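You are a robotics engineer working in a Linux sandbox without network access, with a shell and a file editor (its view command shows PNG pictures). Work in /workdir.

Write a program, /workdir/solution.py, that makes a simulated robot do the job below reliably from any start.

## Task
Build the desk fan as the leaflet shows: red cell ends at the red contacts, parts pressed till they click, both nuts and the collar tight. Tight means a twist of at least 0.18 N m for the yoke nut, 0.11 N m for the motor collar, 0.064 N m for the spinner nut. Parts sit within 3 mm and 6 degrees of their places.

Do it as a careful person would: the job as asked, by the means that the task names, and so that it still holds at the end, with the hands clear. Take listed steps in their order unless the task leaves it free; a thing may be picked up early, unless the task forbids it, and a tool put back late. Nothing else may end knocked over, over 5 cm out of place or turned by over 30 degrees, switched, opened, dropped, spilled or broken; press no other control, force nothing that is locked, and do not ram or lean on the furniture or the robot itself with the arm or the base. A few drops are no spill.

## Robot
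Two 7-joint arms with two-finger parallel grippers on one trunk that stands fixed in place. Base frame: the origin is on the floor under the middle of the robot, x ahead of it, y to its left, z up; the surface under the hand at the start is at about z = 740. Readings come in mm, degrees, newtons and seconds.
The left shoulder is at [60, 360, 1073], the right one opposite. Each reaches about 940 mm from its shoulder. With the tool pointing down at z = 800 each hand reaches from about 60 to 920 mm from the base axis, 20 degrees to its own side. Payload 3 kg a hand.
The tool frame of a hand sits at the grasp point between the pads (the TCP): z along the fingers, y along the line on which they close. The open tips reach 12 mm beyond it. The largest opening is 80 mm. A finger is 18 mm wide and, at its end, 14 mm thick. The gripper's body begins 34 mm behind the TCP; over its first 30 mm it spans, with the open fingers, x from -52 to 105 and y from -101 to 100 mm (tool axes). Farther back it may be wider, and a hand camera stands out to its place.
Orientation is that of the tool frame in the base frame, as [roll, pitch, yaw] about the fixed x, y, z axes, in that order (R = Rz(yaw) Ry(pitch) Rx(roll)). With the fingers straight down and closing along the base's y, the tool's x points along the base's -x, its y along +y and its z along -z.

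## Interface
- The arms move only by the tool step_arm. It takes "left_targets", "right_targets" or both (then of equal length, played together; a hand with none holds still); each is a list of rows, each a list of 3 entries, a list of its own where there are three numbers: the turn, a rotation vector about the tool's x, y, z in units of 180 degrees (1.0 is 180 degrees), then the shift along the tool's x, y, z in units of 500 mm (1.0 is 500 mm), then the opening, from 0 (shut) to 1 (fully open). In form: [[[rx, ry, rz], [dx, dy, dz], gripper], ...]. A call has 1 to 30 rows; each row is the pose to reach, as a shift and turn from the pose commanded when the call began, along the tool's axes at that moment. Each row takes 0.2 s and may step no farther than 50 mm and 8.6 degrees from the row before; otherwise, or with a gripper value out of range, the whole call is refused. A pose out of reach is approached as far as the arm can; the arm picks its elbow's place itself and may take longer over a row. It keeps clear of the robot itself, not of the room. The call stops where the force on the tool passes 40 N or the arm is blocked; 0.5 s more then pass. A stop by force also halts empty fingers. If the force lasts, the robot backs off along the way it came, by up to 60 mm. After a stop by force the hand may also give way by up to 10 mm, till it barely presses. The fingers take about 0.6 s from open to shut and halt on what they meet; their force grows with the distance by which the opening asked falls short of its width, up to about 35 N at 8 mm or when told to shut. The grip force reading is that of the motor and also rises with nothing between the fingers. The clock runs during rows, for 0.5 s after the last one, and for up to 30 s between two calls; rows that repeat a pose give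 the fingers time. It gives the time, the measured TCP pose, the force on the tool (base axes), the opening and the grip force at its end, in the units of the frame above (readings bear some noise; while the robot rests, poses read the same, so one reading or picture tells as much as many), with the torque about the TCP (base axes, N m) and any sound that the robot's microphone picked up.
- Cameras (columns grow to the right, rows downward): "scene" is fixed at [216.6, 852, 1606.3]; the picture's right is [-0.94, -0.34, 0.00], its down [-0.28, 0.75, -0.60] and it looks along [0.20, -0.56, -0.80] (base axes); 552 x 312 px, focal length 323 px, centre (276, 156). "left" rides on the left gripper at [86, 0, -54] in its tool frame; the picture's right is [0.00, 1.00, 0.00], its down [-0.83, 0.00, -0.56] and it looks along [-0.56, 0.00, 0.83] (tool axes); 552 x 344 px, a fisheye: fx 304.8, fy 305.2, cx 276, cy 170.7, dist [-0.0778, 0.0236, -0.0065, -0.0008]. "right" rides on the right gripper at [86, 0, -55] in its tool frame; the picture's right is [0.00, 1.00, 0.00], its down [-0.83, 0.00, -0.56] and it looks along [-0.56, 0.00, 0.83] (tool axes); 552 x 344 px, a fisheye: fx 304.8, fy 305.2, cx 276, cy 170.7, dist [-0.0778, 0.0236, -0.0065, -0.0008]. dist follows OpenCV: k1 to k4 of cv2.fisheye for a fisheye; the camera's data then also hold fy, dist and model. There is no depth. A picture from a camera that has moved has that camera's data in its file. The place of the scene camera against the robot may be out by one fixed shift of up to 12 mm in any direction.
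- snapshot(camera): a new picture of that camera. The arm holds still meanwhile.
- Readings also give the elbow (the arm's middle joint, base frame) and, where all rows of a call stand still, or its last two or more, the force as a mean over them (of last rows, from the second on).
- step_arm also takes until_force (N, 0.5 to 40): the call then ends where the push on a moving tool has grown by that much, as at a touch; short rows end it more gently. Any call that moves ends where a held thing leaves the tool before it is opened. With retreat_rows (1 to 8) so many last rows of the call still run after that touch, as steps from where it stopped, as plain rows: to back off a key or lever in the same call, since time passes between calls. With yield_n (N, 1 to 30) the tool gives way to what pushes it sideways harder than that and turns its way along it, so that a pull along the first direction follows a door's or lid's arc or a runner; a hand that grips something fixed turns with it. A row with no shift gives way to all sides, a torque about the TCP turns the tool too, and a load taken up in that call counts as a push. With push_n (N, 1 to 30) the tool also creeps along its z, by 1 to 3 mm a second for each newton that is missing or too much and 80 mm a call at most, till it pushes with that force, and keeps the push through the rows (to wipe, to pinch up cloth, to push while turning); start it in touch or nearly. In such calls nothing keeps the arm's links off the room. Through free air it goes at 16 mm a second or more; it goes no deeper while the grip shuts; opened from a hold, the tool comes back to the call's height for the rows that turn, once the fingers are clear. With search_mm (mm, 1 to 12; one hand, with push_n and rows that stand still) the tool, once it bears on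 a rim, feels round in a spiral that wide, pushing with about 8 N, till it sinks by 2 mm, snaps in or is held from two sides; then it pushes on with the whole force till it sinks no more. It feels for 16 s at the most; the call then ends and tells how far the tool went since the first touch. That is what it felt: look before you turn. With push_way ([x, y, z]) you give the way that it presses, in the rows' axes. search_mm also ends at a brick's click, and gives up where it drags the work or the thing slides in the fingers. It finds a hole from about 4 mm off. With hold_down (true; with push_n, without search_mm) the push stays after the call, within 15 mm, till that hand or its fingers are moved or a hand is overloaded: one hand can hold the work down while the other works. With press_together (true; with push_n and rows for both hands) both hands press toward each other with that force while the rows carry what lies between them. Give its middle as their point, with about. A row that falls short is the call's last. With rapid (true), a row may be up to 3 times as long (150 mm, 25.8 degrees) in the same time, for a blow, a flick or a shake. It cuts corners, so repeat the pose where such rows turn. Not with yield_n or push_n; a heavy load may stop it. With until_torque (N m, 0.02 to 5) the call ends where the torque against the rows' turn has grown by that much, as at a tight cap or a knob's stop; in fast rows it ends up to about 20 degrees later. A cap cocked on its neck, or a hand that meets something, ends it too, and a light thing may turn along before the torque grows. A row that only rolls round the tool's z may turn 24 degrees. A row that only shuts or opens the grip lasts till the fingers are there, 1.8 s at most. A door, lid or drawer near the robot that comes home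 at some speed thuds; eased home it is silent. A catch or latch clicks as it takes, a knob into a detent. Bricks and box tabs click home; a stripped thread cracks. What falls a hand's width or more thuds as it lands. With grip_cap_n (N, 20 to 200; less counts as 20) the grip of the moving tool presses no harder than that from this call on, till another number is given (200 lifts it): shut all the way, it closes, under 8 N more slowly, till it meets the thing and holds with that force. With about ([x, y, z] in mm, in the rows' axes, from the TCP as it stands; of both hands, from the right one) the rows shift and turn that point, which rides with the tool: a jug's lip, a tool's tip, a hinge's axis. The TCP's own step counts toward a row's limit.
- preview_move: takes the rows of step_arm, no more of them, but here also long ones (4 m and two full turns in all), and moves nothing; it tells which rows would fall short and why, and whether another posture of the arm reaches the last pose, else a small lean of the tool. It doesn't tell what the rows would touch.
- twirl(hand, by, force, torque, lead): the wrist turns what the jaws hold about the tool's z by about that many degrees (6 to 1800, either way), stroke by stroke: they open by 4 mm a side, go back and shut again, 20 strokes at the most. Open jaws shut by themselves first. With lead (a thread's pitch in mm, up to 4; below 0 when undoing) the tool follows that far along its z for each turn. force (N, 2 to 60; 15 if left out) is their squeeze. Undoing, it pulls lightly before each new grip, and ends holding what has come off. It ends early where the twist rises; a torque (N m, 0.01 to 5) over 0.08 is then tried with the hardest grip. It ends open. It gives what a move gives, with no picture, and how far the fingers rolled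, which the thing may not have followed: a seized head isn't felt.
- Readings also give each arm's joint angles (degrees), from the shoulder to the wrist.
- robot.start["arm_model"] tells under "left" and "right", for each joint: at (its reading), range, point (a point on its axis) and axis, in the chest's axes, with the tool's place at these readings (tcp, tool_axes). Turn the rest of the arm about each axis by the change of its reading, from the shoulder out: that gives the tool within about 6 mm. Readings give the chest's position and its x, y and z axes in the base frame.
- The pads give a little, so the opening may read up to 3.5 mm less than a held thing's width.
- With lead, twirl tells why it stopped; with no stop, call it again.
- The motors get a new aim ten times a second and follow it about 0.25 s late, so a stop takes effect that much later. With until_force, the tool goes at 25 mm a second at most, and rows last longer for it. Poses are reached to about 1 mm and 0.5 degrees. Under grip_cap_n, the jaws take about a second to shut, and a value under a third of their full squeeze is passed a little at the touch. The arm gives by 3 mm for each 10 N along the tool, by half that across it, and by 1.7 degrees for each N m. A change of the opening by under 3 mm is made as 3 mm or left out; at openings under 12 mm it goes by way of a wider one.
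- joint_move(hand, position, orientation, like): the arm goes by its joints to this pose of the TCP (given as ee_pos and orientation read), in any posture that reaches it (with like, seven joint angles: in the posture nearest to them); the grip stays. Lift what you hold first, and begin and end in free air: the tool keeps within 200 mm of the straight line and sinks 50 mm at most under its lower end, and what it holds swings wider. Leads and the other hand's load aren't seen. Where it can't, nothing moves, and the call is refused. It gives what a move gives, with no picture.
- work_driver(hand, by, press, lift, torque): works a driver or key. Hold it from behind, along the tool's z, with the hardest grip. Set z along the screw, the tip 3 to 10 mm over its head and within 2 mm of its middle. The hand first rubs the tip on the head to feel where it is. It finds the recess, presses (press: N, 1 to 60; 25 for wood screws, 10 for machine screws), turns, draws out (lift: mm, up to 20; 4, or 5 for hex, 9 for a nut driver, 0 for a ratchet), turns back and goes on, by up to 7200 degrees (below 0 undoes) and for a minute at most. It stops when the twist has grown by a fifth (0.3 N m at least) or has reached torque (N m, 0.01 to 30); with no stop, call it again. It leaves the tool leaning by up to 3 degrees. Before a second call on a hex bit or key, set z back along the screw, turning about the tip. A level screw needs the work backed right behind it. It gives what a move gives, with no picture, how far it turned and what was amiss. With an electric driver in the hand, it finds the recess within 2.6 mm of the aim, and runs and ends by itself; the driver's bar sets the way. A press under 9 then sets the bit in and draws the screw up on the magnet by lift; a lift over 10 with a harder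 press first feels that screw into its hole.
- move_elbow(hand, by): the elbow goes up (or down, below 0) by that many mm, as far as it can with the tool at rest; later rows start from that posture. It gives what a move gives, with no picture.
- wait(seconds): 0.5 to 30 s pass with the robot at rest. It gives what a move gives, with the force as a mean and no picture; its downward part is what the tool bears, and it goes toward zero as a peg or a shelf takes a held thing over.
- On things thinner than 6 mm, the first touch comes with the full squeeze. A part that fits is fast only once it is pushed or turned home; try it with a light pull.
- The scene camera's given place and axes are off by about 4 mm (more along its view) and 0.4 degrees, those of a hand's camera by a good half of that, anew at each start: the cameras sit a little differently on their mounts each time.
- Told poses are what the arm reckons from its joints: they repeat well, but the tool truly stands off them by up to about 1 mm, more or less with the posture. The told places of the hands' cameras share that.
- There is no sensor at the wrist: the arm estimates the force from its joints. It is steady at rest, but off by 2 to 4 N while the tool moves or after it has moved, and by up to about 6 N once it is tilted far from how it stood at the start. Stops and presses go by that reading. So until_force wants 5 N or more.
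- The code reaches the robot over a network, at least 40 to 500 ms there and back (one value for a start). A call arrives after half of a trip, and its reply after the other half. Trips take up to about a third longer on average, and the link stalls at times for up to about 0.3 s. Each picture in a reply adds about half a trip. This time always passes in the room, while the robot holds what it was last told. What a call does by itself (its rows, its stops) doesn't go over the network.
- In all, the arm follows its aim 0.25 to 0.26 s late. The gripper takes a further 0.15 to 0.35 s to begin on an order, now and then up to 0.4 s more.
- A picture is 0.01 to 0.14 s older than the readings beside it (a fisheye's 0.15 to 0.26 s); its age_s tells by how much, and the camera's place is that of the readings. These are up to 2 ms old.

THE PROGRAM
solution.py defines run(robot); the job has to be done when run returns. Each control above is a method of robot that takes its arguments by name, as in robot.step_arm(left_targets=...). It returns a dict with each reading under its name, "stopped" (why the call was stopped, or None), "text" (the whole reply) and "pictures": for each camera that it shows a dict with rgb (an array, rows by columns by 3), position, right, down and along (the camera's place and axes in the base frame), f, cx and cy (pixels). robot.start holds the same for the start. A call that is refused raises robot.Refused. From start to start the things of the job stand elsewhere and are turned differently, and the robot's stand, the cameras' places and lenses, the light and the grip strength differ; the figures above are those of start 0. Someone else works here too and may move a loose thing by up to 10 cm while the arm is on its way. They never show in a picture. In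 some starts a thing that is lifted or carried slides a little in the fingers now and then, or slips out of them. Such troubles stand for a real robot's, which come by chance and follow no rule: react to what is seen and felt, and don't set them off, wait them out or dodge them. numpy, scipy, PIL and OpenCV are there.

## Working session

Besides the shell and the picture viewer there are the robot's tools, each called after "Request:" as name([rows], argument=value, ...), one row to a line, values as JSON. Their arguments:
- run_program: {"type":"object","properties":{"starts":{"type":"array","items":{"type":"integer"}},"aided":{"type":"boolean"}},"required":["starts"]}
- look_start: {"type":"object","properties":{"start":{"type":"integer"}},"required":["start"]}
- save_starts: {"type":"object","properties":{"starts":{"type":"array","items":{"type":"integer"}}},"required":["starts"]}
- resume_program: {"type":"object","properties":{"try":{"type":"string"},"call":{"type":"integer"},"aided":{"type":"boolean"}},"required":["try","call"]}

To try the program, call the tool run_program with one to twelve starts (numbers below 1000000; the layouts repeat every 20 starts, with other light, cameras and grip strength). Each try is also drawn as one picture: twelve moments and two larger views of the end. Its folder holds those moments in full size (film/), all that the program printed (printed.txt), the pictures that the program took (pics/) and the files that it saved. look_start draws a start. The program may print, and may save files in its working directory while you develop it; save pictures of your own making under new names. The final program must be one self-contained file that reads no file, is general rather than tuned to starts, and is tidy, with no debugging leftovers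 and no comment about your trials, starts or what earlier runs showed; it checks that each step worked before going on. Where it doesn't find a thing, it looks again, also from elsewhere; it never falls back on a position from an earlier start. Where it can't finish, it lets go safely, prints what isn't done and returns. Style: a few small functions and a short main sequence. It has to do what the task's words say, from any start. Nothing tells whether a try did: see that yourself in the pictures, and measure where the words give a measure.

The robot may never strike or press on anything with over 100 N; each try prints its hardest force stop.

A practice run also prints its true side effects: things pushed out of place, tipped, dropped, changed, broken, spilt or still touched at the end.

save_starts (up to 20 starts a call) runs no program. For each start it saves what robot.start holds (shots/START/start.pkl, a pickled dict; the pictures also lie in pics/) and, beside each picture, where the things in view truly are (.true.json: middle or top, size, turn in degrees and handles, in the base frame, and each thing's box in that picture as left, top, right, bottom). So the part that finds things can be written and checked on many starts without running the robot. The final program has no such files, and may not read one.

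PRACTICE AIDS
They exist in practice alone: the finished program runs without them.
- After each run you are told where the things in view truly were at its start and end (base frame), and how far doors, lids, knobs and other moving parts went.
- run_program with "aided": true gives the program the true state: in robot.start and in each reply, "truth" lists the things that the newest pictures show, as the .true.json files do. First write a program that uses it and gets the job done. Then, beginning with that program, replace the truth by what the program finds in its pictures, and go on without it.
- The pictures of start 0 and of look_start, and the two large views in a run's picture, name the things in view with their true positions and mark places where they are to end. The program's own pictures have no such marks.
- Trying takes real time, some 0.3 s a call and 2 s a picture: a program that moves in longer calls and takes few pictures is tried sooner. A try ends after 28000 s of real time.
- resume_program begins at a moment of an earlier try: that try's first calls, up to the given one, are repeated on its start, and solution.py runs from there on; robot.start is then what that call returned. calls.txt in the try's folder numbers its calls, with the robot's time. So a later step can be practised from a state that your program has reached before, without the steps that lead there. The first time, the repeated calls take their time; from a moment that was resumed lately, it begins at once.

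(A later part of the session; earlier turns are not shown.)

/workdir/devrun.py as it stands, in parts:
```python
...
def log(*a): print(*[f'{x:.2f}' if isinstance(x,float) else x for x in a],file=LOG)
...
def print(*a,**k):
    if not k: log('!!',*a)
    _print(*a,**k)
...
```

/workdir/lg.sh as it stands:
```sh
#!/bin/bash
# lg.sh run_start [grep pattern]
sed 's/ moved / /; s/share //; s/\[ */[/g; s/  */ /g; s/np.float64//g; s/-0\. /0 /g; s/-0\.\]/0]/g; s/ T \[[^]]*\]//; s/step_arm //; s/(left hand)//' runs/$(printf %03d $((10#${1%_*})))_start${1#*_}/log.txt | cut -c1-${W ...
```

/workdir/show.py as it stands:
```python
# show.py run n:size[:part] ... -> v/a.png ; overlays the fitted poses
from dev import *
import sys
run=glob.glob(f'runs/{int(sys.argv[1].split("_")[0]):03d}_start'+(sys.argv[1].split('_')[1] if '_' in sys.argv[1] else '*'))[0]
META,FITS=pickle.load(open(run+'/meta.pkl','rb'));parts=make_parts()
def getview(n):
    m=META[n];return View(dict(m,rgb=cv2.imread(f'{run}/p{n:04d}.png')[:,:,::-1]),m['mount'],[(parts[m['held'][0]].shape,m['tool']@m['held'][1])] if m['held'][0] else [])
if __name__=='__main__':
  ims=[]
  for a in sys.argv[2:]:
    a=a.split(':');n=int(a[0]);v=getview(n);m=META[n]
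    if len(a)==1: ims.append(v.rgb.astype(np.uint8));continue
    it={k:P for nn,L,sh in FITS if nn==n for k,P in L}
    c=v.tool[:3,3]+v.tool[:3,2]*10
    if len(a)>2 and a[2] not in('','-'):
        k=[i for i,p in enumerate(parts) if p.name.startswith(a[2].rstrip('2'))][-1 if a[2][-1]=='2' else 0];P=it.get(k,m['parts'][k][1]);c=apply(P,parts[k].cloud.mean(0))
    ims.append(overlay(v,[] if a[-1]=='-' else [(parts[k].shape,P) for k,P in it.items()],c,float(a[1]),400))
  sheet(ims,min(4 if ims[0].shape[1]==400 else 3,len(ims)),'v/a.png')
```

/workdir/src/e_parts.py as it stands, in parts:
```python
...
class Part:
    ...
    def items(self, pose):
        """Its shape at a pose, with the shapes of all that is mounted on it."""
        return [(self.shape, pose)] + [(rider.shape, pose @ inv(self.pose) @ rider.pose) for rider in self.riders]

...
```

Request:
run_program(starts=[73,75,76,77,78,79,80,81,82,83,86,91], aided=true)

```text
start 73: the program ran to its end; ended at 2232 s after 1015 calls; force stops 0; side effects: none; picture: runs/039_start73/film.png
truly, at the start (base frame, mm): desk fan foot middle [594.0, 274.0, 769.0], turned -99.0 degrees; steel weight middle [577.0, 727.0, 750.0], turned 133.0 degrees; teal yoke middle [558.0, 639.0, 789.0], turned 9.0 degrees; teal rotor middle [428.0, 85.0, 752.0], turned -90.0 degrees; green cell middle [359.0, 294.0, 754.0], turned -95.0 degrees; green cell middle [355.0, 251.0, 754.0], turned -95.0 degrees; control board middle [335.0, 152.0, 746.0], turned -76.0 degrees; foot cover middle [390.0, 507.0, 755.0], turned -94.0 degrees; teal button middle [485.0, 244.0, 745.0], turned -95.0 degrees; speed knob middle [397.0, -95.0, 746.0], turned 14.0 degrees; yoke nut middle [478.0, -89.0, 749.0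], turned -147.0 degrees; fan drum middle [590.0, 479.0, 774.0], turned -98.0 degrees; pivot cap middle [421.0, -23.0, 747.0], turned 94.0 degrees; pivot cap middle [406.0, -188.0, 747.0], turned 86.0 degrees; fan motor middle [675.0, -86.0, 756.0], turned 21.0 degrees; motor collar middle [562.0, -109.0, 750.0], turned 87.0 degrees
truly, at the end (base frame, mm): desk fan foot middle [570.0, 327.0, 769.0], turned 125.0 degrees; teal yoke middle [570.0, 327.0, 819.0], turned 125.0 degrees; teal rotor middle [428.0, 85.0, 752.0], turned -90.0 degrees; foot cover middle [570.0, 327.0, 767.0], turned 125.0 degrees; teal button middle [618.0, 337.0, 776.0], turned 135.0 degrees; speed knob middle [595.0, 368.0, 777.0], turned -72.0 degrees; yoke nut middle [570.0, 327.0, 791.0], turned 86.0 degrees; fan drum middle [590.0, 479.0, 774.0], turned -98.0 degrees; pivot cap middle [406.0, -188.0, 747.0], turned 86.0 degrees; fan motor middle [675.0, -86.0, 756.0], turned 21.0 degrees; fan guard middle [601.0, 55.0, 752.0], turned -125.0 degrees; hub cap middle [751.0, -115.0, 746.0], turned -113.0 degrees; cell cradle middle [390.0, -830.0, 744.0], turned -90.0 degrees
Setback: the foot is not where it should be
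Setback: the foot is not where it should be
Setback: the foot is not where it should be
Setback: the fingers missed the yoke nut
Setback: the fingers missed the yoke nut
Setback: the foot is not where it should be
Setback: the foot is not where it should be
Not done from yoke nut too many setbacks

start 75: the program ran to its end; ended at 2598 s after 1279 calls; force stops 0; side effects: none; picture: runs/039_start75/film.png
truly, at the start (base frame, mm): desk fan foot middle [458.0, 132.0, 769.0], turned 133.0 degrees; steel weight middle [279.0, 443.0, 750.0], turned -61.0 degrees; teal yoke middle [334.0, 576.0, 789.0], turned 105.0 degrees; teal rotor middle [314.0, -73.0, 752.0], turned -107.0 degrees; green cell middle [306.0, 225.0, 754.0], turned -85.0 degrees; green cell middle [309.0, 181.0, 754.0], turned -85.0 degrees; control board middle [239.0, 49.0, 746.0], turned 78.0 degrees; foot cover middle [320.0, 335.0, 755.0], turned -90.0 degrees; teal button middle [244.0, 124.0, 745.0], turned -139.0 degrees; speed knob middle [289.0, 66.0, 746.0], turned 105.0 degrees; yoke nut middle [368.0, -200.0, 749.0], turned -96.0 degrees; fan drum middle [542.0, 561.0, 774.0], turned -123.0 degrees; pivot cap middle [719.0, -67.0, 747.0], turned 143.0 degrees; pivot cap middle [602.0, -118.0, 747.0], turned 94.0 degrees; fan motor middle [599.0, -262.0, 756.0], turned 114.0 degrees; motor collar middle [469.0, -187.0, 750.0], turned -76.0 degrees
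truly, at the end (base frame, mm): desk fan foot middle [446.0, 235.0, 769.0], turned -108.0 degrees; teal yoke middle [446.0, 235.0, 819.0], turned -108.0 degrees; teal rotor middle [314.0, -73.0, 752.0], turned -107.0 degrees; foot cover middle [446.0, 235.0, 767.0], turned -108.0 degrees; teal button middle [410.0, 267.0, 776.0], turned -38.0 degrees; speed knob middle [399.0, 231.0, 777.0], turned -123.0 degrees; yoke nut middle [446.0, 235.0, 791.0], turned 10.0 degrees; fan drum middle [542.0, 561.0, 774.0], turned -123.0 degrees; pivot cap middle [719.0, -67.0, 747.0], turned 143.0 degrees; pivot cap middle [602.0, -118.0, 747.0], turned 94.0 degrees; fan motor middle [599.0, -262.0, 756.0], turned 114.0 degrees; motor collar middle [469.0, -187.0, 750.0], turned -76.0 degrees; spinner nut middle [277.0, -219.0, 746.0], turned 175.0 degrees; fan guard middle [480.0, -60.0, 752.0], turned -93.0 degrees; hub cap middle [319.0, -378.0, 746.0], turned 126.0 degrees
Setback: the yoke does not go in
Setback: the foot is not where it should be
Setback: the foot is not where it should be
Setback: the foot is not where it should be
Setback: the foot is not where it should be
Setback: the fingers missed the yoke nut
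Setback: the fingers missed the yoke nut
Setback: the fingers missed the yoke nut
Not done from yoke nut too many setbacks

start 76: the program ran to its end; ended at 2580 s after 1445 calls; force stops 0; side effects: none; picture: runs/039_start76/film.png
truly, at the start (base frame, mm): desk fan foot middle [447.0, 128.0, 769.0], turned -172.0 degrees; steel weight middle [468.0, 480.0, 750.0], turned 107.0 degrees; teal yoke middle [452.0, 564.0, 789.0], turned 6.0 degrees; teal rotor middle [352.0, -69.0, 752.0], turned -173.0 degrees; green cell middle [315.0, 171.0, 754.0], turned -86.0 degrees; green cell middle [318.0, 127.0, 754.0], turned -86.0 degrees; control board middle [255.0, 144.0, 753.0], turned -96.0 degrees; foot cover middle [341.0, 387.0, 755.0], turned -81.0 degrees; teal button middle [276.0, 272.0, 745.0], turned -85.0 degrees; speed knob middle [245.0, -139.0, 746.0], turned 38.0 degrees; yoke nut middle [375.0, -204.0, 749.0], turned -37.0 degrees; fan drum middle [530.0, 329.0, 774.0], turned -87.0 degrees; pivot cap middle [315.0, -248.0, 747.0], turned 15.0 degrees; pivot cap middle [247.0, -76.0, 747.0], turned -96.0 degrees; fan motor middle [640.0, -199.0, 756.0], turned -155.0 degrees; motor collar middle [466.0, -222.0, 750.0], turned -90.0 degrees
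truly, at the end (base frame, mm): desk fan foot middle [438.0, 114.0, 769.0], turned 57.0 degrees; teal yoke middle [438.0, 114.0, 819.0], turned -124.0 degrees; teal rotor middle [438.0, 111.0, 855.0], turned -164.0 degrees; foot cover middle [438.0, 114.0, 767.0], turned 57.0 degrees; fan drum middle [438.0, 114.0, 840.0], turned -124.0 degrees; pivot cap middle [484.0, 182.0, 866.0], turned 56.0 degrees; pivot cap middle [392.0, 46.0, 866.0], turned -124.0 degrees; motor collar middle [438.0, 114.0, 830.0], turned -169.0 degrees; fan guard middle [438.0, 114.0, 882.0], turned -42.0 degrees; hub cap middle [438.0, 114.0, 893.0], turned 8.0 degrees
Setback: the button is not where it should be
Setback: the foot is not where it should be
Setback: the motor does not go in

start 77: the program ran to its end; ended at 4564 s after 1976 calls; force stops 0; side effects: none; picture: runs/039_start77/film.png
truly, at the start (base frame, mm): desk fan foot middle [548.0, 63.0, 769.0], turned 144.0 degrees; steel weight middle [322.0, 467.0, 750.0], turned 8.0 degrees; teal yoke middle [549.0, 497.0, 789.0], turned 42.0 degrees; teal rotor middle [340.0, -118.0, 752.0], turned -163.0 degrees; green cell middle [300.0, 163.0, 754.0], turned -86.0 degrees; green cell middle [303.0, 119.0, 754.0], turned -86.0 degrees; control board middle [390.0, 134.0, 746.0], turned -120.0 degrees; foot cover middle [356.0, 311.0, 755.0], turned -98.0 degrees; teal button middle [422.0, 56.0, 745.0], turned 144.0 degrees; speed knob middle [657.0, -84.0, 746.0], turned -127.0 degrees; yoke nut middle [572.0, -271.0, 749.0], turned 58.0 degrees; fan drum middle [567.0, 284.0, 774.0], turned -95.0 degrees; pivot cap middle [517.0, -390.0, 747.0], turned 79.0 degrees; pivot cap middle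 [708.0, -191.0, 747.0], turned -143.0 degrees; fan motor middle [393.0, -248.0, 756.0], turned 165.0 degrees; motor collar middle [481.0, -282.0, 750.0], turned -74.0 degrees
truly, at the end (base frame, mm): teal yoke middle [474.0, 616.0, 819.0], turned -125.0 degrees; teal rotor middle [476.0, 614.0, 855.0], turned -123.0 degrees; foot cover middle [474.0, 617.0, 767.0], turned 55.0 degrees; fan drum middle [474.0, 616.0, 840.0], turned -125.0 degrees; pivot cap middle [426.0, 549.0, 866.0], turned -126.0 degrees; pivot cap middle [521.0, 683.0, 866.0], turned 55.0 degrees; fan motor middle [474.0, 616.0, 842.0], turned 2.0 degrees; motor collar middle [474.0, 616.0, 830.0], turned -10.0 degrees; spinner nut middle [482.0, 574.0, 815.0], turned -37.0 degrees; fan guard middle [539.0, 62.0, 752.0], turned -90.0 degrees; hub cap middle [343.0, -4.0, 746.0], turned 77.0 degrees
Setback: the foot is not where it should be
Setback: the motor does not go in
Setback: the motor does not go in
Setback: the collar slipped out of the fingers
Setback: the collar is not where it should be
Setback: the spinner nut slipped out of the fingers
Setback: the fingers missed the spinner nut
Setback: the spinner nut is not on its seat
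Setback: the spinner nut is not where it should be
Setback: the spinner nut is not where it should be
Setback: the spinner nut is not where it should be
Setback: the spinner nut is not where it should be
Not done from spinner nut too many setbacks

start 78: the program ran to its end; ended at 4067 s after 2163 calls; force stops 0; side effects: none; picture: runs/039_start78/film.png
truly, at the start (base frame, mm): desk fan foot middle [489.0, 176.0, 769.0], turned -43.0 degrees; steel weight middle [344.0, 621.0, 750.0], turned -175.0 degrees; teal yoke middle [563.0, 622.0, 789.0], turned 146.0 degrees; teal rotor middle [335.0, -27.0, 752.0], turned -87.0 degrees; green cell middle [291.0, 243.0, 754.0], turned -116.0 degrees; green cell middle [272.0, 204.0, 754.0], turned -116.0 degrees; control board middle [294.0, 124.0, 746.0], turned -142.0 degrees; foot cover middle [330.0, 403.0, 755.0], turned -88.0 degrees; teal button middle [350.0, 208.0, 745.0], turned -101.0 degrees; speed knob middle [356.0, -248.0, 746.0], turned -131.0 degrees; yoke nut middle [357.0, -143.0, 749.0], turned -83.0 degrees; fan drum middle [493.0, 404.0, 774.0], turned -85.0 degrees; pivot cap middle [283.0, -137.0, 747.0], turned -35.0 degrees; pivot cap middle [227.0, -19.0, 747.0], turned -23.0 degrees; fan motor middle [680.0, -193.0, 756.0], turned 69.0 degrees; motor collar middle [556.0, -203.0, 750.0], turned 22.0 degrees
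truly, at the end (base frame, mm): desk fan foot middle [482.0, 176.0, 769.0], turned 159.0 degrees; teal yoke middle [482.0, 176.0, 819.0], turned -22.0 degrees; teal rotor middle [485.0, 176.0, 855.0], turned -94.0 degrees; foot cover middle [482.0, 176.0, 767.0], turned 158.0 degrees; speed knob middle [480.0, 224.0, 777.0], turned 104.0 degrees; fan drum middle [482.0, 176.0, 840.0], turned -22.0 degrees; pivot cap middle [558.0, 145.0, 866.0], turned -22.0 degrees; pivot cap middle [406.0, 207.0, 866.0], turned 158.0 degrees; motor collar middle [482.0, 176.0, 830.0], turned -90.0 degrees; fan guard middle [482.0, 176.0, 882.0], turned -57.0 degrees; hub cap middle [482.0, 176.0, 893.0], turned -146.0 degrees; cell cradle middle [290.0, -930.0, 744.0], turned -90.0 degrees
Setback: the foot is not where it should be
Setback: the yoke does not go in
Setback: the foot is not where it should be
Setback: the foot is not where it should be
Setback: the drum is not where it should be
Setback: the motor does not go in
Setback: the motor does not go in

start 79: the program ran to its end; ended at 2006 s after 879 calls; force stops 0; side effects: desk foot on the floor; desk cell1 on the floor; desk cell2 on the floor; desk board on the floor; desk weight on the floor; desk cover on the floor; picture: runs/039_start79/film.png
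truly, at the start (base frame, mm): desk fan foot middle [579.0, 133.0, 769.0], turned -154.0 degrees; steel weight middle [392.0, 563.0, 750.0], turned -131.0 degrees; teal yoke middle [567.0, 530.0, 789.0], turned 127.0 degrees; teal rotor middle [412.0, -74.0, 752.0], turned -85.0 degrees; green cell middle [380.0, 146.0, 754.0], turned -88.0 degrees; green cell middle [382.0, 102.0, 754.0], turned -88.0 degrees; control board middle [457.0, 192.0, 746.0], turned 84.0 degrees; foot cover middle [393.0, 333.0, 755.0], turned -85.0 degrees; teal button middle [329.0, -169.0, 745.0], turned 62.0 degrees; speed knob middle [448.0, 117.0, 746.0], turned -162.0 degrees; yoke nut middle [478.0, -214.0, 749.0], turned -84.0 degrees; fan drum middle [595.0, 335.0, 774.0], turned -90.0 degrees; pivot cap middle [763.0, -303.0, 747.0], turned 50.0 degrees; pivot cap middle [779.0, -92.0, 747.0], turned 171.0 degrees; fan motor middle [568.0, -307.0, 756.0], turned -58.0 degrees; motor collar middle [546.0, -181.0, 750.0], turned -92.0 degrees
truly, at the end (base frame, mm): teal yoke middle [-253.0, 342.0, 79.0], turned 113.0 degrees; teal rotor middle [412.0, -74.0, 752.0], turned -85.0 degrees; foot cover middle [-253.0, 342.0, 27.0], turned -67.0 degrees; teal button middle [-301.0, 342.0, 36.0], turned -170.0 degrees; speed knob middle [-286.0, 307.0, 37.0], turned -63.0 degrees; yoke nut middle [-253.0, 342.0, 51.0], turned -4.0 degrees; fan drum middle [595.0, 335.0, 774.0], turned -90.0 degrees; pivot cap middle [763.0, -303.0, 747.0], turned 50.0 degrees; pivot cap middle [779.0, -92.0, 747.0], turned 171.0 degrees; fan motor middle [568.0, -307.0, 756.0], turned -58.0 degrees; motor collar middle [546.0, -181.0, 750.0], turned -92.0 degrees; spinner nut middle [386.0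, -279.0, 746.0], turned -78.0 degrees; fan guard middle [608.0, -56.0, 752.0], turned -80.0 degrees; hub cap middle [601.0, -237.0, 746.0], turned -90.0 degrees
Setback: the fingers met something on their way to the yoke nut
Setback: the fingers missed the yoke nut
Setback: the foot is not where it should be
Setback: the foot is not where it should be
Setback: the foot is not where it should be
Setback: the foot is not where it should be
Setback: the foot is not where it should be
Not done from yoke nut too many setbacks

start 80: the program ran to its end; ended at 2854 s after 1319 calls; force stops 0; side effects: none; picture: runs/039_start80/film.png
truly, at the start (base frame, mm): desk fan foot middle [671.0, 236.0, 769.0], turned -29.0 degrees; steel weight middle [466.0, 548.0, 750.0], turned -88.0 degrees; teal yoke middle [490.0, 665.0, 789.0], turned -174.0 degrees; teal rotor middle [456.0, 71.0, 752.0], turned -137.0 degrees; green cell middle [488.0, 293.0, 754.0], turned -99.0 degrees; green cell middle [481.0, 249.0, 754.0], turned -99.0 degrees; control board middle [369.0, 415.0, 746.0], turned -86.0 degrees; foot cover middle [473.0, 422.0, 755.0], turned -87.0 degrees; teal button middle [545.0, 264.0, 745.0], turned -16.0 degrees; speed knob middle [482.0, -157.0, 746.0], turned -42.0 degrees; yoke nut middle [465.0, -60.0, 749.0], turned -65.0 degrees; fan drum middle [644.0, 464.0, 774.0], turned -86.0 degrees; pivot cap middle [425.0, -170.0, 747.0], turned -72.0 degrees; pivot cap middle [853.0, -89.0, 747.0], turned 9.0 degrees; fan motor middle [540.0, -201.0, 756.0], turned 69.0 degrees; motor collar middle [686.0, -213.0, 750.0], turned 22.0 degrees
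truly, at the end (base frame, mm): teal yoke middle [674.0, 225.0, 819.0], turned 13.0 degrees; teal rotor middle [676.0, 222.0, 855.0], turned -138.0 degrees; foot cover middle [674.0, 225.0, 767.0], turned -165.0 degrees; fan drum middle [674.0, 225.0, 840.0], turned -167.0 degrees; pivot cap middle [753.0, 244.0, 866.0], turned -166.0 degrees; pivot cap middle [594.0, 206.0, 866.0], turned -166.0 degrees; motor collar middle [674.0, 225.0, 830.0], turned -140.0 degrees; fan guard middle [674.0, 225.0, 882.0], turned -80.0 degrees; hub cap middle [674.0, 225.0, 893.0], turned -60.0 degrees; cell cradle middle [440.0, -880.0, 744.0], turned -90.0 degrees
Setback: the fingers met something on their way to the badge

start 81: the program ran to its end; ended at 2150 s after 1005 calls; force stops 0; side effects: none; picture: runs/039_start81/film.png
truly, at the start (base frame, mm): desk fan foot middle [532.0, 109.0, 769.0], turned -79.0 degrees; steel weight middle [312.0, 521.0, 750.0], turned 59.0 degrees; teal yoke middle [580.0, 492.0, 789.0], turned 168.0 degrees; teal rotor middle [359.0, -51.0, 752.0], turned -14.0 degrees; green cell middle [402.0, 211.0, 754.0], turned -88.0 degrees; green cell middle [403.0, 167.0, 754.0], turned -88.0 degrees; control board middle [305.0, 197.0, 746.0], turned -141.0 degrees; foot cover middle [364.0, 338.0, 755.0], turned -82.0 degrees; teal button middle [649.0, 185.0, 745.0], turned 97.0 degrees; speed knob middle [356.0, 89.0, 746.0], turned 100.0 degrees; yoke nut middle [423.0, -165.0, 749.0], turned 86.0 degrees; fan drum middle [560.0, 326.0, 774.0], turned -89.0 degrees; pivot cap middle [645.0, -203.0, 747.0], turned 174.0 degrees; pivot cap middle [594.0, -246.0, 747.0], turned 25.0 degrees; fan motor middle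 [725.0, -122.0, 756.0], turned -158.0 degrees; motor collar middle [543.0, -336.0, 750.0], turned -3.0 degrees
truly, at the end (base frame, mm): desk fan foot middle [500.0, 148.0, 769.0], turned 135.0 degrees; teal yoke middle [500.0, 149.0, 819.0], turned -45.0 degrees; teal rotor middle [359.0, -51.0, 752.0], turned -14.0 degrees; foot cover middle [500.0, 148.0, 767.0], turned 135.0 degrees; teal button middle [544.0, 166.0, 776.0], turned -113.0 degrees; speed knob middle [518.0, 193.0, 777.0], turned -33.0 degrees; yoke nut middle [500.0, 148.0, 791.0], turned -35.0 degrees; fan drum middle [560.0, 326.0, 774.0], turned -89.0 degrees; pivot cap middle [645.0, -203.0, 747.0], turned 174.0 degrees; pivot cap middle [594.0, -246.0, 747.0], turned 25.0 degrees; fan motor middle [725.0, -122.0, 756.0], turned -158.0 degrees; motor collar middle [543.0, -336.0, 750.0], turned -3.0 degrees; spinner nut middle [404.0, -251.0, 746.0], turned -98.0 degrees; fan guard middle [539.0, -101.0, 752.0], turned -90.0 degrees; hub cap middle [447.0, -369.0, 746.0], turned -153.0 degrees
Setback: the foot is not where it should be
Setback: the foot is not where it should be
Setback: the foot is not where it should be
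Setback: the fingers missed the yoke nut
Setback: the fingers missed the yoke nut
Setback: the foot is not where it should be
Setback: the foot is not where it should be
Not done from yoke nut too many setbacks

start 82: the program ran to its end; ended at 2388 s after 1120 calls; force stops 0; side effects: none; picture: runs/039_start82/film.png
truly, at the start (base frame, mm): desk fan foot middle [665.0, 184.0, 769.0], turned -93.0 degrees; steel weight middle [479.0, 553.0, 750.0], turned -89.0 degrees; teal yoke middle [697.0, 544.0, 789.0], turned 170.0 degrees; teal rotor middle [515.0, -3.0, 752.0], turned -93.0 degrees; green cell middle [455.0, 251.0, 754.0], turned -72.0 degrees; green cell middle [469.0, 209.0, 754.0], turned -72.0 degrees; control board middle [495.0, 130.0, 746.0], turned -21.0 degrees; foot cover middle [506.0, 386.0, 755.0], turned -95.0 degrees; teal button middle [792.0, 151.0, 745.0], turned -25.0 degrees; speed knob middle [473.0, -98.0, 746.0], turned 104.0 degrees; yoke nut middle [554.0, -121.0, 749.0], turned -19.0 degrees; fan drum middle [691.0, 386.0, 774.0], turned -90.0 degrees; pivot cap middle [618.0, -268.0, 747.0], turned -110.0 degrees; pivot cap middle [756.0, -152.0, 747.0], turned -165.0 degrees; fan motor middle [464.0, -230.0, 756.0], turned -30.0 degrees; motor collar middle [661.0, -171.0, 750.0], turned 53.0 degrees
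truly, at the end (base frame, mm): desk fan foot middle [637.0, 242.0, 769.0], turned 104.0 degrees; teal yoke middle [637.0, 242.0, 819.0], turned -76.0 degrees; teal rotor middle [515.0, -3.0, 752.0], turned -93.0 degrees; foot cover middle [637.0, 242.0, 767.0], turned 103.0 degrees; teal button middle [684.0, 234.0, 776.0], turned 153.0 degrees; speed knob middle [676.0, 271.0, 777.0], turned -32.0 degrees; yoke nut middle [637.0, 242.0, 791.0], turned 169.0 degrees; fan drum middle [691.0, 386.0, 774.0], turned -90.0 degrees; pivot cap middle [618.0, -268.0, 747.0], turned -110.0 degrees; pivot cap middle [756.0, -152.0, 747.0], turned -165.0 degrees; fan motor middle [464.0, -230.0, 756.0], turned -30.0 degrees; motor collar middle [661.0, -171.0, 750.0], turned 53.0 degrees; spinner nut middle [424.0, -163.0, 746.0], turned -3.0 degrees; fan guard middle [699.0, -4.0, 752.0], turned -60.0 degrees; hub cap middle [559.0, -188.0, 746.0], turned 180.0 degrees
Setback: the foot is not where it should be
Setback: the foot is not where it should be
Setback: the foot is not where it should be
Setback: the foot is not where it should be
Setback: the fingers missed the yoke nut
Setback: the fingers missed the yoke nut
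Setback: the foot is not where it should be
Setback: the foot is not where it should be
Setback: the foot is not where it should be
Not done from yoke nut too many setbacks

start 83: the program ran to its end; ended at 3489 s after 1730 calls; force stops 0; side effects: none; picture: runs/039_start83/film.png
truly, at the start (base frame, mm): desk fan foot middle [504.0, 165.0, 769.0], turned 8.0 degrees; steel weight middle [302.0, 548.0, 750.0], turned -128.0 degrees; teal yoke middle [458.0, 582.0, 789.0], turned 154.0 degrees; teal rotor middle [348.0, -25.0, 752.0], turned -89.0 degrees; green cell middle [316.0, 241.0, 754.0], turned -69.0 degrees; green cell middle [331.0, 200.0, 754.0], turned -69.0 degrees; control board middle [266.0, -133.0, 746.0], turned -60.0 degrees; foot cover middle [301.0, 405.0, 755.0], turned 1.0 degrees; teal button middle [330.0, 134.0, 745.0], turned 76.0 degrees; speed knob middle [290.0, -224.0, 746.0], turned -161.0 degrees; yoke nut middle [377.0, -171.0, 749.0], turned -21.0 degrees; fan drum middle [499.0, 368.0, 774.0], turned -71.0 degrees; pivot cap middle [441.0, -301.0, 747.0], turned 33.0 degrees; pivot cap middle [505.0, -119.0, 747.0], turned -121.0 degrees; fan motor middle [655.0, -118.0, 756.0], turned -43.0 degrees; motor collar middle [450.0, -135.0, 750.0], turned -90.0 degrees
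truly, at the end (base frame, mm): teal yoke middle [505.0, 145.0, 819.0], turned 13.0 degrees; teal rotor middle [508.0, 144.0, 855.0], turned -107.0 degrees; foot cover middle [505.0, 144.0, 767.0], turned -166.0 degrees; speed knob middle [475.0, 182.0, 777.0], turned 78.0 degrees; fan drum middle [505.0, 145.0, 840.0], turned -167.0 degrees; pivot cap middle [425.0, 126.0, 866.0], turned -168.0 degrees; pivot cap middle [585.0, 163.0, 866.0], turned -168.0 degrees; fan motor middle [505.0, 145.0, 842.0], turned 64.0 degrees; motor collar middle [505.0, 145.0, 830.0], turned 148.0 degrees; fan guard middle [506.0, -5.0, 752.0], turned -84.0 degrees; hub cap middle [554.0, -158.0, 746.0], turned 175.0 degrees; cell cradle middle [290.0, -930.0, 744.0], turned -90.0 degrees
Setback: the foot is not where it should be
Setback: the foot is not where it should be
Setback: the drum is not where it should be
Setback: the motor does not go in
Setback: the fingers missed the spinner nut
Setback: the spinner nut is not on its seat
Setback: the spinner nut is not where it should be
Setback: the spinner nut is not where it should be
Setback: the spinner nut is not where it should be
Setback: the spinner nut is not where it should be
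Setback: the spinner nut is not where it should be
Not done from spinner nut too many setbacks

start 86: the program ran to its end; ended at 2851 s after 1477 calls; force stops 0; side effects: none; picture: runs/039_start86/film.png
truly, at the start (base frame, mm): desk fan foot middle [507.0, 186.0, 769.0], turned 4.0 degrees; steel weight middle [534.0, 633.0, 750.0], turned 33.0 degrees; teal yoke middle [318.0, 576.0, 789.0], turned 136.0 degrees; teal rotor middle [351.0, -26.0, 752.0], turned -86.0 degrees; green cell middle [340.0, 213.0, 754.0], turned -51.0 degrees; green cell middle [367.0, 178.0, 754.0], turned -51.0 degrees; control board middle [270.0, -148.0, 746.0], turned 121.0 degrees; foot cover middle [293.0, 345.0, 755.0], turned -86.0 degrees; teal button middle [321.0, 123.0, 745.0], turned -60.0 degrees; speed knob middle [244.0, 171.0, 746.0], turned 63.0 degrees; yoke nut middle [335.0, -178.0, 749.0], turned -169.0 degrees; fan drum middle [506.0, 375.0, 774.0], turned 16.0 degrees; pivot cap middle [578.0, 6.0, 747.0], turned -148.0 degrees; pivot cap middle [443.0, -334.0, 747.0], turned 85.0 degrees; fan motor middle [500.0, -74.0, 756.0], turned -175.0 degrees; motor collar middle [488.0, -225.0, 750.0], turned 63.0 degrees
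truly, at the end (base frame, mm): desk fan foot middle [514.0, 191.0, 769.0], turned -33.0 degrees; teal yoke middle [515.0, 191.0, 819.0], turned -33.0 degrees; teal rotor middle [351.0, -26.0, 752.0], turned -86.0 degrees; foot cover middle [514.0, 191.0, 767.0], turned -33.0 degrees; teal button middle [474.0, 165.0, 776.0], turned -87.0 degrees; speed knob middle [506.0, 144.0, 777.0], turned 28.0 degrees; yoke nut middle [514.0, 191.0, 791.0], turned 168.0 degrees; fan drum middle [515.0, 191.0, 840.0], turned -33.0 degrees; pivot cap middle [446.0, 236.0, 866.0], turned 146.0 degrees; pivot cap middle [584.0, 147.0, 866.0], turned -33.0 degrees; fan motor middle [530.0, 158.0, 841.0], turned 49.0 degrees; motor collar middle [488.0, -225.0, 750.0], turned 63.0 degrees; spinner nut middle [249.0, -7.0, 746.0], turned 55.0 degrees; fan guard middle [619.0, -203.0, 752.0], turned -90.0 degrees; hub cap middle [406.0, -244.0, 746.0], turned -175.0 degrees
Setback: the button does not go in
Setback: the yoke is not where it should be
Setback: the yoke is not where it should be
Setback: the yoke is not where it should be
Setback: the yoke is not where it should be
Setback: the motor slipped out of the fingers
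Setback: there is no room to look
Setback: there is no room to look
Setback: there is no room to look
Setback: there is no room to look
Setback: the motor is not where it should be
Setback: the fingers missed the motor
Not done from motor too many setbacks

start 91: the program ran to its end; ended at 3746 s after 1857 calls; force stops 0; side effects: none; picture: runs/039_start91/film.png
truly, at the start (base frame, mm): desk fan foot middle [416.0, 151.0, 769.0], turned -77.0 degrees; steel weight middle [529.0, 469.0, 750.0], turned 80.0 degrees; teal yoke middle [372.0, 568.0, 789.0], turned 47.0 degrees; teal rotor middle [334.0, -28.0, 752.0], turned -94.0 degrees; green cell middle [251.0, 169.0, 754.0], turned -93.0 degrees; green cell middle [250.0, 125.0, 754.0], turned -93.0 degrees; control board middle [237.0, 29.0, 746.0], turned 74.0 degrees; foot cover middle [309.0, 366.0, 755.0], turned -10.0 degrees; teal button middle [529.0, 105.0, 745.0], turned 78.0 degrees; speed knob middle [346.0, -251.0, 746.0], turned -38.0 degrees; yoke nut middle [359.0, -192.0, 749.0], turned 151.0 degrees; fan drum middle [494.0, 338.0, 774.0], turned -93.0 degrees; pivot cap middle [236.0, -53.0, 747.0], turned 43.0 degrees; pivot cap middle [500.0, -365.0, 747.0], turned 177.0 degrees; fan motor middle [260.0, -342.0, 756.0], turned -153.0 degrees; motor collar middle [503.0, -202.0, 750.0], turned -93.0 degrees
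truly, at the end (base frame, mm): desk fan foot middle [419.0, 155.0, 769.0], turned 105.0 degrees; teal yoke middle [419.0, 155.0, 819.0], turned 106.0 degrees; teal rotor middle [420.0, 152.0, 855.0], turned -142.0 degrees; foot cover middle [419.0, 155.0, 767.0], turned 105.0 degrees; fan drum middle [419.0, 155.0, 840.0], turned 106.0 degrees; pivot cap middle [441.0, 76.0, 866.0], turned -74.0 degrees; pivot cap middle [396.0, 234.0, 866.0], turned -74.0 degrees; motor collar middle [419.0, 155.0, 830.0], turned -172.0 degrees; fan guard middle [419.0, 155.0, 882.0], turned -58.0 degrees; hub cap middle [419.0, 155.0, 893.0], turned -151.0 degrees
Setback: the foot is not where it should be
Setback: the foot is not where it should be
Setback: the motor slipped out of the fingers
Setback: the motor slipped out of the fingers
Setback: the motor does not go in
Setback: the motor does not go in
```

```bash
cd /workdir
grep -h PROBE runs/039_*/log.txt; W=140 ./lg.sh 39_81 | awk '/state before yoke nut/{f=1} f' | grep -v "^ #" | head -75 | sed 's/ stroke / s /'
```

```text
 PROBE touch yoke 1.90 [ 0.9 -0.4  1.7]
 PROBE 15 1.90 [-4.2  0.8 15.7] 0
 PROBE 30 1.90 [-10.    2.   29.6] 0
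 PROBE touch yoke 1.90 [2.7 0.9 1.1]
 PROBE 15 1.80 [ 1.  -0.6 13.3] 0
 PROBE 30 1.70 [-3.4 -3.6 28.8] 0
 PROBE touch rotor -0.40 [ 0.6 -0.2  8. ]
 PROBE 15 -0.40 [-1.2 -1.4 14.5] 0
 PROBE 30 -0.40 [-6.  -3.8 30.2] 0
 PROBE touch yoke 2.00 [-1.5  1.5 -0.3]
 PROBE 15 1.90 [-5.4  2.9 15.6] 0
 PROBE 30 1.80 [-10.    5.8  30.3] 0
== state before yoke nut call 445 t 807.00
 fit inspect 447 yoke nut 0.47 [-2.1 -0.4 0. ] [0. 0 0] err [-1.5 -0.2 0.3]
 fit inspect 447 yoke nut 0.47 [0 0 0.1] [0. 0 0] z-0.1 err [-1.5 -0.2 0.4]
 pick yoke nut left tilt 0 0 stage 0 home
 fit pick 451 yoke nut 0.54 [1.9 2.1 0 ] [0 0. 0] err [0.4 1.9 0.3]
 fit pick 451 yoke nut 0.55 [-0.3 -0.7 -0.7] [0. 0. 0] z+0.7 err [0.1 1.2 -0.4]
 fit pick 456 yoke nut 0.55 [0. 0.3 0. ] [0 0 0.] z+0.7 err [0.3 1.2 -0.4]
 width 39.40
 fit regard 459 yoke nut 0.50 [0. 0. 0.2] [0 -0.1 0 ] err [-1.2 1.1 -0.2]
 fit regard 461 yoke nut 0.50 [0 -0.1 0. ] [0. -0.1 0. ] err [-0.2 0.8 -0.9]
 fit line_up 459 foot 8 0.38 [0 0.1 -0.2] [0 0 0.] z+0.2 err [-0.1 0.3 0.2] y0.0
 gap yoke nut -0.16 [0.7 -0.9] 0.10 [-2.6 1.8 3.7] 0
 fit follow_foot 470 foot 9 0.38 [1.3 -2. 0.1] [0. 0 -0.7] z+0.1 err [0.2 -0.7 0.3] y0.3
 fit confirm 470 yoke nut 0.67 [-0.2 0.1 -0.7] [0 0 0.] err [0 -0.6 -1.8]
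 seat yoke nut [-0.1 -0.2 6.3] -45.00
 s 1 26 Tz 0.00 0.00 z -0.50 [-5. -1.1 8.7] 39.40
 s 2 26 Tz 0.10 0.05 z 0.70 [-2.3 1.9 4.1] 39.80
 s 3 26 Tz -0.13 -0.13 z -1.10 [-3.1 1.9 5.6] 40.20
 s 4 26 Tz 0.00 0.00 z -0.40 [-3.8 0.5 5.9] 40.20
 s 5 26 Tz -0.05 -0.05 z -1.10 [-2.2 3.7 4.2] 40.20
 s 6 26 Tz -0.01 -0.01 z -1.10 [-2.8 1.9 4.4] 39.80
 fit follow_foot 489 foot 9 0.27 [-0.6 -0.7 0 ] [0. 0 -1.4] err [-0.4 -0.4 0.4] y-0.2
 fit look_at_nut 489 yoke nut 0.62 [0. 0. -2.] [0 0. 0] err [-0.6 -0.3 -2.1]
 height 5.02 0.43
 truth [('foot', [535.0, 108.0, 769.0], -82.0, 0), ('yoke nut', [535.0, 108.0, 798.0], -14.0, 0)]
 s 7 26 Tz 0.12 0.12 z -0.10 [-1. -0.2 7. ] 39.40
 s 8 26 Tz -0.09 -0.08 z 0.30 [-1.6 2.9 5.6] 39.40
 s 9 26 Tz -0.02 -0.01 z 0.00 [-3.1 0. 7.5] 39.80
 s 10 26 Tz 0.02 0.03 z 0.30 [-1.5 0.9 6.1] 40.20
 s 11 26 Tz -0.03 -0.02 z 0.10 [-3.3 2.9 4.8] 40.20
 s 12 26 Tz 0.06 0.07 z -0.70 [-2.6 3.1 6.4] 40.20
 fit follow_foot 506 foot 9 0.30 [-0.3 -0.4 0 ] [0 0 0.1] err [0.3 -0.8 0.4] y-0.0
 fit look_at_nut 506 yoke nut 0.71 [0 0 -0.1] [0. 0 0] err [0.1 -0.7 -1.2]
 height 4.88 0.87
 truth [('foot', [534.0, 108.0, 769.0], -82.0, 0), ('yoke nut', [534.0, 108.0, 797.0], -170.0, 0)]
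 s 13 26 Tz -0.07 -0.06 z 0.30 [-3.4 0.4 5.7] 40.20
 s 14 26 Tz -0.07 -0.06 z 0.50 [-1.5 1.7 7.4] 39.80
 s 15 26 Tz 0.12 0.13 z 0.40 [-2.2 2.6 7.4] 39.40
 s 16 26 Tz 0.08 0.09 z -0.90 [-3.5 -0.4 10.5] 39.40
 s 17 26 Tz -0.03 -0.02 z 1.40 [-4.3 -1. 7. ] 39.80
 s 18 26 Tz 0.17 0.18 z -0.30 [-2.5 2.1 6.9] 40.20
 fit follow_foot 523 foot 9 0.30 [-0.3 -0.4 0 ] [0. 0 0.2] err [0 -0.2 0.4] y0.2
 fit look_at_nut 523 yoke nut 0.63 [0. 0. -0.9] [0 0. 0] err [-0.3 0 -2.1]
 height 3.97 1.30
 truth [('foot', [534.0, 107.0, 769.0], -82.0, 0), ('yoke nut', [534.0, 107.0, 797.0], 35.0, 0)]
 s 19 26 firm Tz 0.08 0.08 z -0.70 [-6.8 4.6 18.4] 40.20
 s 20 26 Tz 0.00 0.00 z 0.70 [-0.9 0.9 4.4] 40.20
 s 21 26 Tz 0.10 0.10 z -1.00 [-2.9 1.5 8.4] 39.80
 s 22 26 Tz 0.03 0.03 z 0.50 [-1.5 1. 4.9] 39.00
 s 23 26 Tz 0.00 0.00 z -1.10 [-3.2 1.1 8.3] 39.40
 s 24 26 Tz -0.07 -0.07 z 0.00 [-3.6 1.7 5.1] 39.80
 fit follow_foot 540 foot 9 0.29 [-0.1 -0.7 0 ] [0. 0 0.] err [-0.1 -0.9 0.4] y0.2
 fit look_at_nut 540 yoke nut 0.69 [0. 0. -0.5] [0 0. 0.] err [-0.3 -0.7 -1.6]
 height 3.46 1.73
 truth [('foot', [534.0, 107.0, 769.0], -82.0, 0), ('yoke nut', [534.0, 107.0, 796.0], -121.0, 0)]
 s 25 26 Tz 0.07 0.07 z 0.30 [-5.6 2.7 5.1] 40.20
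 s 26 26 Tz -0.09 -0.09 z 0.40 [-2.5 1.9 3. ] 40.20
 s 27 26 Tz 0.02 0.02 z -1.40 [-2.9 3.2 7.1] 40.20
 s 28 26 Tz -0.12 -0.12 z 0.20 [-4.3 2.2 5.5] 39.80
 s 29 26 Tz -0.03 -0.03 z -1.20 [-3.7 1.8 7.8] 39.80
 s 30 26 Tz -0.06 -0.06 z -0.20 [-4.7 2.4 7.9] 39.40
 fit follow_foot 557 foot 9 0.31 [0. -0.5 0 ] [0. 0 -0.1] err [-0.1 -0.3 0.4] y0.2
 fit look_at_nut 557 yoke nut 0.71 [0. 0. -0.6] [0 0. 0.] err [-0.3 -0.2 -2.3]
 height 2.83 2.17
 truth [('foot', [534.0, 106.0, 769.0], -82.0, 0), ('yoke nut', [534.0, 106.0, 796.0], 82.0, 0)]
 s 31 26 Tz -0.05 -0.05 z -0.50 [-2.7 1.7 5.5] 39.40
 s 32 26 Tz -0.01 -0.01 z -0.70 [-2.3 0.5 7.3] 39.80
 s 33 26 Tz -0.06 -0.05 z 0.50 [-4.8 0.5 3.6] 40.20
 s 34 26 Tz -0.06 -0.05 z -0.90 [-4.2 1.3 7.3] 40.20
 s 35 26 Tz 0.09 0.10 z -0.60 [-1.8 2.4 5.8] 40.20
 s 36 26 Tz 0.07 0.08 z -0.50 [-3.7 1.6 6.9] 39.80
 fit follow_foot 574 foot 9 0.31 [-0.1 -0.7 0 ] [0 0 0] err [-0.2 0 0.4] y0.1
 fit look_at_nut 574 yoke nut 0.64 [0. 0. -0.2] [0 0 0] err [-0.4 0.1 -1.5]
 height 2.61 2.60
 truth [('foot', [534.0, 105.0, 769.0], -82.0, 0), ('yoke nut', [534.0, 105.0, 795.0], -74.0, 0)]
```

```bash
cd /workdir; f() { W=150 ./lg.sh 39_$1 | awk '/state before yoke nut/{f=1} f' | grep -v "^ #" | sed 's/ stroke / s /; s/ truth .(.foot., / T /; s/.yoke nut.,//; s/\.0,/,/g; s/ fit / /'; }; f 81 | grep -B32 -A22 -m1 "!!" | grep -v look_at_nut | cut -c1-120;  echo; f 79 | grep -B22 -A3 -m1 "!!" | grep -v look_at_nut| cut -c1-120
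```

```text
 follow_foot 679 foot 9 0.30 [-0.8 -0.8 0 ] [0 0 0.2] err [0.1 -0.2 0.4] y0.2
 height -0.69 5.13
 T [532, 101, 769.0], -82, 0), ( [532, 101, 792.0], 96, 0)]
 s 72 26 firm Tz -0.03 -0.04 z 0.80 [-4. 2.3 12. ] 40.20
 follow_foot 686 foot 9 0.31 [-0.2 -0.1 0 ] [0. 0 0.1] err [0 -0.3 0.4] y0.3
 height -0.96 5.20
 T [532, 101, 769.0], -82, 0), ( [532, 101, 792.0], 70, 0)]
 s 73 26 Tz 0.02 0.01 z -0.30 [-2.1 1.8 6. ] 39.80
 s 74 26 Tz 0.04 0.03 z 0.40 [-2.7 1.3 7. ] 39.40
 s 75 26 Tz 0.07 0.06 z 0.10 [-3.8 0.3 5.2] 39.00
 s 76 26 Tz 0.15 0.14 z -0.90 [-1.1 1.8 7.8] 39.40
 s 77 26 Tz 0.07 0.05 z -0.30 [-3. 0.5 3.7] 39.80
 s 78 26 Tz -0.14 -0.16 z -0.80 [-1. -0.2 4.6] 40.20
 follow_foot 703 foot 9 0.31 [0.1 -0.7 0 ] [0. 0 -0.1] err [0. 0 0.4] y0.2
 height -1.35 5.63
 T [532, 100, 769.0], -82, 0), ( [532, 100, 791.0], -86, 0)]
 s 79 26 Tz -0.12 -0.13 z 0.20 [-2.9 3.3 7.1] 40.20
 s 80 26 Tz -0.03 -0.04 z -0.10 [-3. 0.9 8. ] 39.80
 s 81 26 Tz 0.08 0.07 z -0.30 [-2.6 0.5 6.6] 39.40
 s 82 26 Tz 0.10 0.09 z -0.60 [-2.1 1.1 5.9] 39.00
 s 83 26 Tz 0.16 0.14 z 0.00 [-2.9 2.1 4.4] 39.00
 s 84 26 Tz 0.08 0.06 z -0.70 [-1.1 1.2 4. ] 39.80
 follow_foot 720 foot 9 0.36 [0.1 -1.6 0 ] [0. 0 -4.5] err [0.1 -0.7 0.4] y-0.3
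 height -1.88 6.07
 T [532, 99, 769.0], -86, 0), ( [532, 99, 791.0], 119, 0)]
 s 85 26 Tz 0.12 0.10 z 0.30 [-1.1 -0.8 5.7] 40.20
 s 86 26 Tz 0.29 0.27 z -0.90 [-1.4 0.9 7.8] 39.00
 follow_foot 729 foot 9 0.17 [-1. 0. 0] [0. 0. -22.9] err [0.1 -0.6 0.4] y10.8
!! Setback: the foot is not where it should be
== state before yoke nut call 758 t 1458.90
 inspect 760 foot 9 0.41 [0.8 1.1 0 ] [0 0 -0.3] 5s err [0. -0.8 0.4] y-0.5
 inspect 760 foot 9 0.41 [0.1 0 -0.3] [0 0 0.] z+0.3 err [0.1 -0.8 0.1] y-0.5
 follow_foot 764 foot 9 0.44 [-0.3 0.1 0 ] [0. 0 0] z+0.0 err [-0.2 -0.7 0.4] y-0.5
 confirm 764 yoke nut 0.55 [0.1 0. 0.7] [0. 0. 0.] err [-0.2 -0.4 -1.3]
 seat yoke nut [-0.2 -0.2 -1.2] -45.00
 s 1 26 Tz 0.29 0.00 z 0.30 [-1.5 -0.6 4.9] 39.40
 s 2 26 Tz 0.14 -0.07 z -0.50 [-1.2 0. 3.1] 39.00
 s 3 26 Tz 0.29 0.00 z -1.70 [-0.8 0.3 5.6] 39.00
 s 4 26 Tz 0.41 0.12 z -1.30 [-1.1 -0.4 9. ] 39.00
 s 5 26 Tz 0.19 -0.10 z 0.50 [-1. -2.7 6. ] 39.40
 s 6 26 Tz 0.13 -0.11 z -1.50 [-0.1 1.6 9.7] 39.00
 follow_foot 783 foot 9 0.11 [0 1.6 0 ] [0. 0. -1.5] err [-0.2 -0.1 0.4] y24.9
!! Setback: the foot is not where it should be
== state before yoke nut call 812 t 1598.70
 inspect 814 foot 9 0.45 [0.3 0.8 0 ] [0. 0 -0.1] err [-0.6 -0.1 0.4] y0.2
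 inspect 814 foot 9 0.44 [0 0 0] [0 0 0.] z+0.0 err [-0.6 -0.2 0.4] y0.2
 follow_foot 820 foot 9 0.44 [0.1 -0.1 -0.2] [0 0 -0.1] z+0.2 err [-0.5 -0.3 0.2] y0.1
 confirm 820 yoke nut 0.58 [-0.1 0. 0.6] [0. 0 0.] err [-0.5 0 -1.4]
 seat yoke nut [-0.1 -0.2 -1.3] -45.00
 s 1 26 Tz 0.29 0.00 z -0.30 [-2.5 0.6 5.7] 39.00
 s 2 26 Tz 0.25 -0.02 z -0.80 [-0.8 0.2 4.7] 39.00

 height -0.89 5.20
 T [585, 128, 769.0], -154, 0), ( [585, 128, 792.0], -149, 0)]
 s 73 26 Tz -0.21 -0.02 z 0.10 [-0.5 0.5 6.4] 39.80
 s 74 26 Tz -0.18 0.01 z -0.20 [-0.1 1.4 5.8] 39.50
 s 75 26 Tz -0.32 -0.13 z -0.10 [-0.9 0.6 5.9] 39.00
 s 76 26 Tz -0.22 -0.02 z 0.60 [-0.2 0.4 6. ] 39.30
 s 77 26 Tz -0.17 0.02 z 0.30 [-2.3 -0.1 8.1] 39.80
 s 78 26 Tz -0.19 0.00 z 0.70 [-1.2 0.6 4.7] 40.00
 follow_foot 638 foot 9 0.42 [0.1 0. 0 ] [0 0 0.1] err [-0.6 0 0.4] y0.2
 height -1.30 5.63
 T [586, 128, 769.0], -154, 0), ( [586, 128, 791.0], 55, 0)]
 s 79 26 Tz -0.29 -0.10 z 0.50 [2.4 0.9 6.5] 40.00
 s 80 26 Tz -0.18 0.01 z 0.10 [-2.1 -1.1 7.5] 40.00
 s 81 26 Tz -0.13 0.06 z 0.70 [0.5 0.9 4.8] 39.80
 s 82 26 Tz -0.19 0.00 z -0.70 [0.9 -0.9 2. ] 39.30
 s 83 26 Tz -0.11 0.08 z -0.20 [-1.2 1.1 5.9] 39.00
 s 84 26 Tz -0.05 0.14 z -0.50 [1. -2. 4.2] 39.50
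 follow_foot 655 foot 9 0.22 [0.8 -0.5 0 ] [0. 0 1.1] err [0.2 -0.6 0.4] y14.3
 height -1.84 6.07
 T [586, 128, 769.0], -167, 0), ( [586, 128, 791.0], -101, 0)]
!! Setback: the fingers met something on their way to the yoke nut
== state before yoke nut call 687 t 1441.50
 inspect 689 foot 9 0.46 [0.6 0.1 0 ] [0 0 -0.4] 7s err [-0.2 -0.5 0.4] y-0.2
 inspect 689 foot 9 0.44 [0.1 -0.1 -0.4] [0 0 0.] z+0.4 err [-0.1 -0.5 0 ] y-0.2
```

```bash
cd /workdir; cat > tt.py <<'EOF'
import sys,glob,re
for f in sorted(glob.glob(f'runs/{int(sys.argv[1]):03d}_*/log.txt')):
    cur=None;rows={};
    for l in open(f):
        m=re.match(r'== state before (.*) call',l)
        if m: cur=m[1]
        m=re.match(r'\s+height (\S+) (\S+)',l)
        if m: h,t=float(m[1]),float(m[2])
        m=re.search(r"truth \[\('foot', \[.*?\], (\S+), \d+\)(?:, \('[a-z ]+', \[(.*?)\], (\S+),)?",l)
        if m and cur in('yoke nut','collar','spinner nut') and 'h' in dir(): rows.setdefault(cur,[]).append((t,h,float(m[1])))
    for k,R in rows.items():
        j=next((i for i in range(1,len(R)) if abs((R[i][2]-R[i-1][2]+180)%360-180)>3.5),len(R)-1)
        print(f.split('start')[1][:3].strip('/'),k,'n',len(R),'|',' '.join(f'{t:.2f}:{h:.1f}:{(y-R[i-1+max(j-2,0)][2]+180)%360-180:.0f}' for i,(t,h,y) in enumerate(R[max(j-2,0):j+4])),'| end',R[-1][:2])
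EOF
python3 tt.py 39 | sort -k2,2 -s; python3 show.py 39_81 720:230:foot 729:230:foot 760:230:foot 461:230:foot
```

```text
78 collar n 5 | 1.17:2.8:86 2.33:1.0:0 3.11:-1.4:-40 3.18:-1.1:-23 3.26:-0.8:-23 | end (3.26, -0.84)
76 spinner nut n 8 | 4.67:-1.0:0 5.83:-2.3:0 6.03:-2.2:-8 6.10:-2.3:-7 6.17:-2.3:-7 | end (6.17, -2.31)
78 spinner nut n 9 | 4.54:3.7:0 5.71:2.5:0 6.10:2.2:-26 6.17:-2.4:-7 6.24:-2.6:-10 | end (6.24, -2.56)
80 spinner nut n 8 | 4.67:-0.8:0 5.83:-2.0:0 6.03:-2.4:-7 6.10:-2.4:-16 6.17:-2.4:-1 | end (6.17, -2.36)
91 spinner nut n 11 | 4.42:-0.8:0 5.47:-1.7:0 6.24:-2.4:-46 6.32:-2.3:0 6.39:-2.1:-15 6.46:-2.3:-8 | end (6.46, -2.29)
75 yoke nut n 16 | 5.20:-1.8:0 5.63:-2.0:-1 6.07:-2.6:-1 | end (6.07, -2.6)
78 yoke nut n 16 | 5.20:-1.1:0 5.63:-1.9:0 6.07:-2.1:-9 6.14:-2.2:-4 6.21:-2.0:-19 | end (6.21, -1.99)
79 yoke nut n 15 | 5.20:-0.9:0 5.63:-1.3:0 6.07:-1.8:-13 | end (6.07, -1.84)
81 yoke nut n 16 | 5.20:-1.0:0 5.63:-1.4:0 6.07:-1.9:-4 | end (6.07, -1.88)
82 yoke nut n 19 | 5.20:-1.0:0 5.63:-1.8:0 6.86:-2.3:-65 6.93:-2.5:-21 | end (6.93, -2.46)
```

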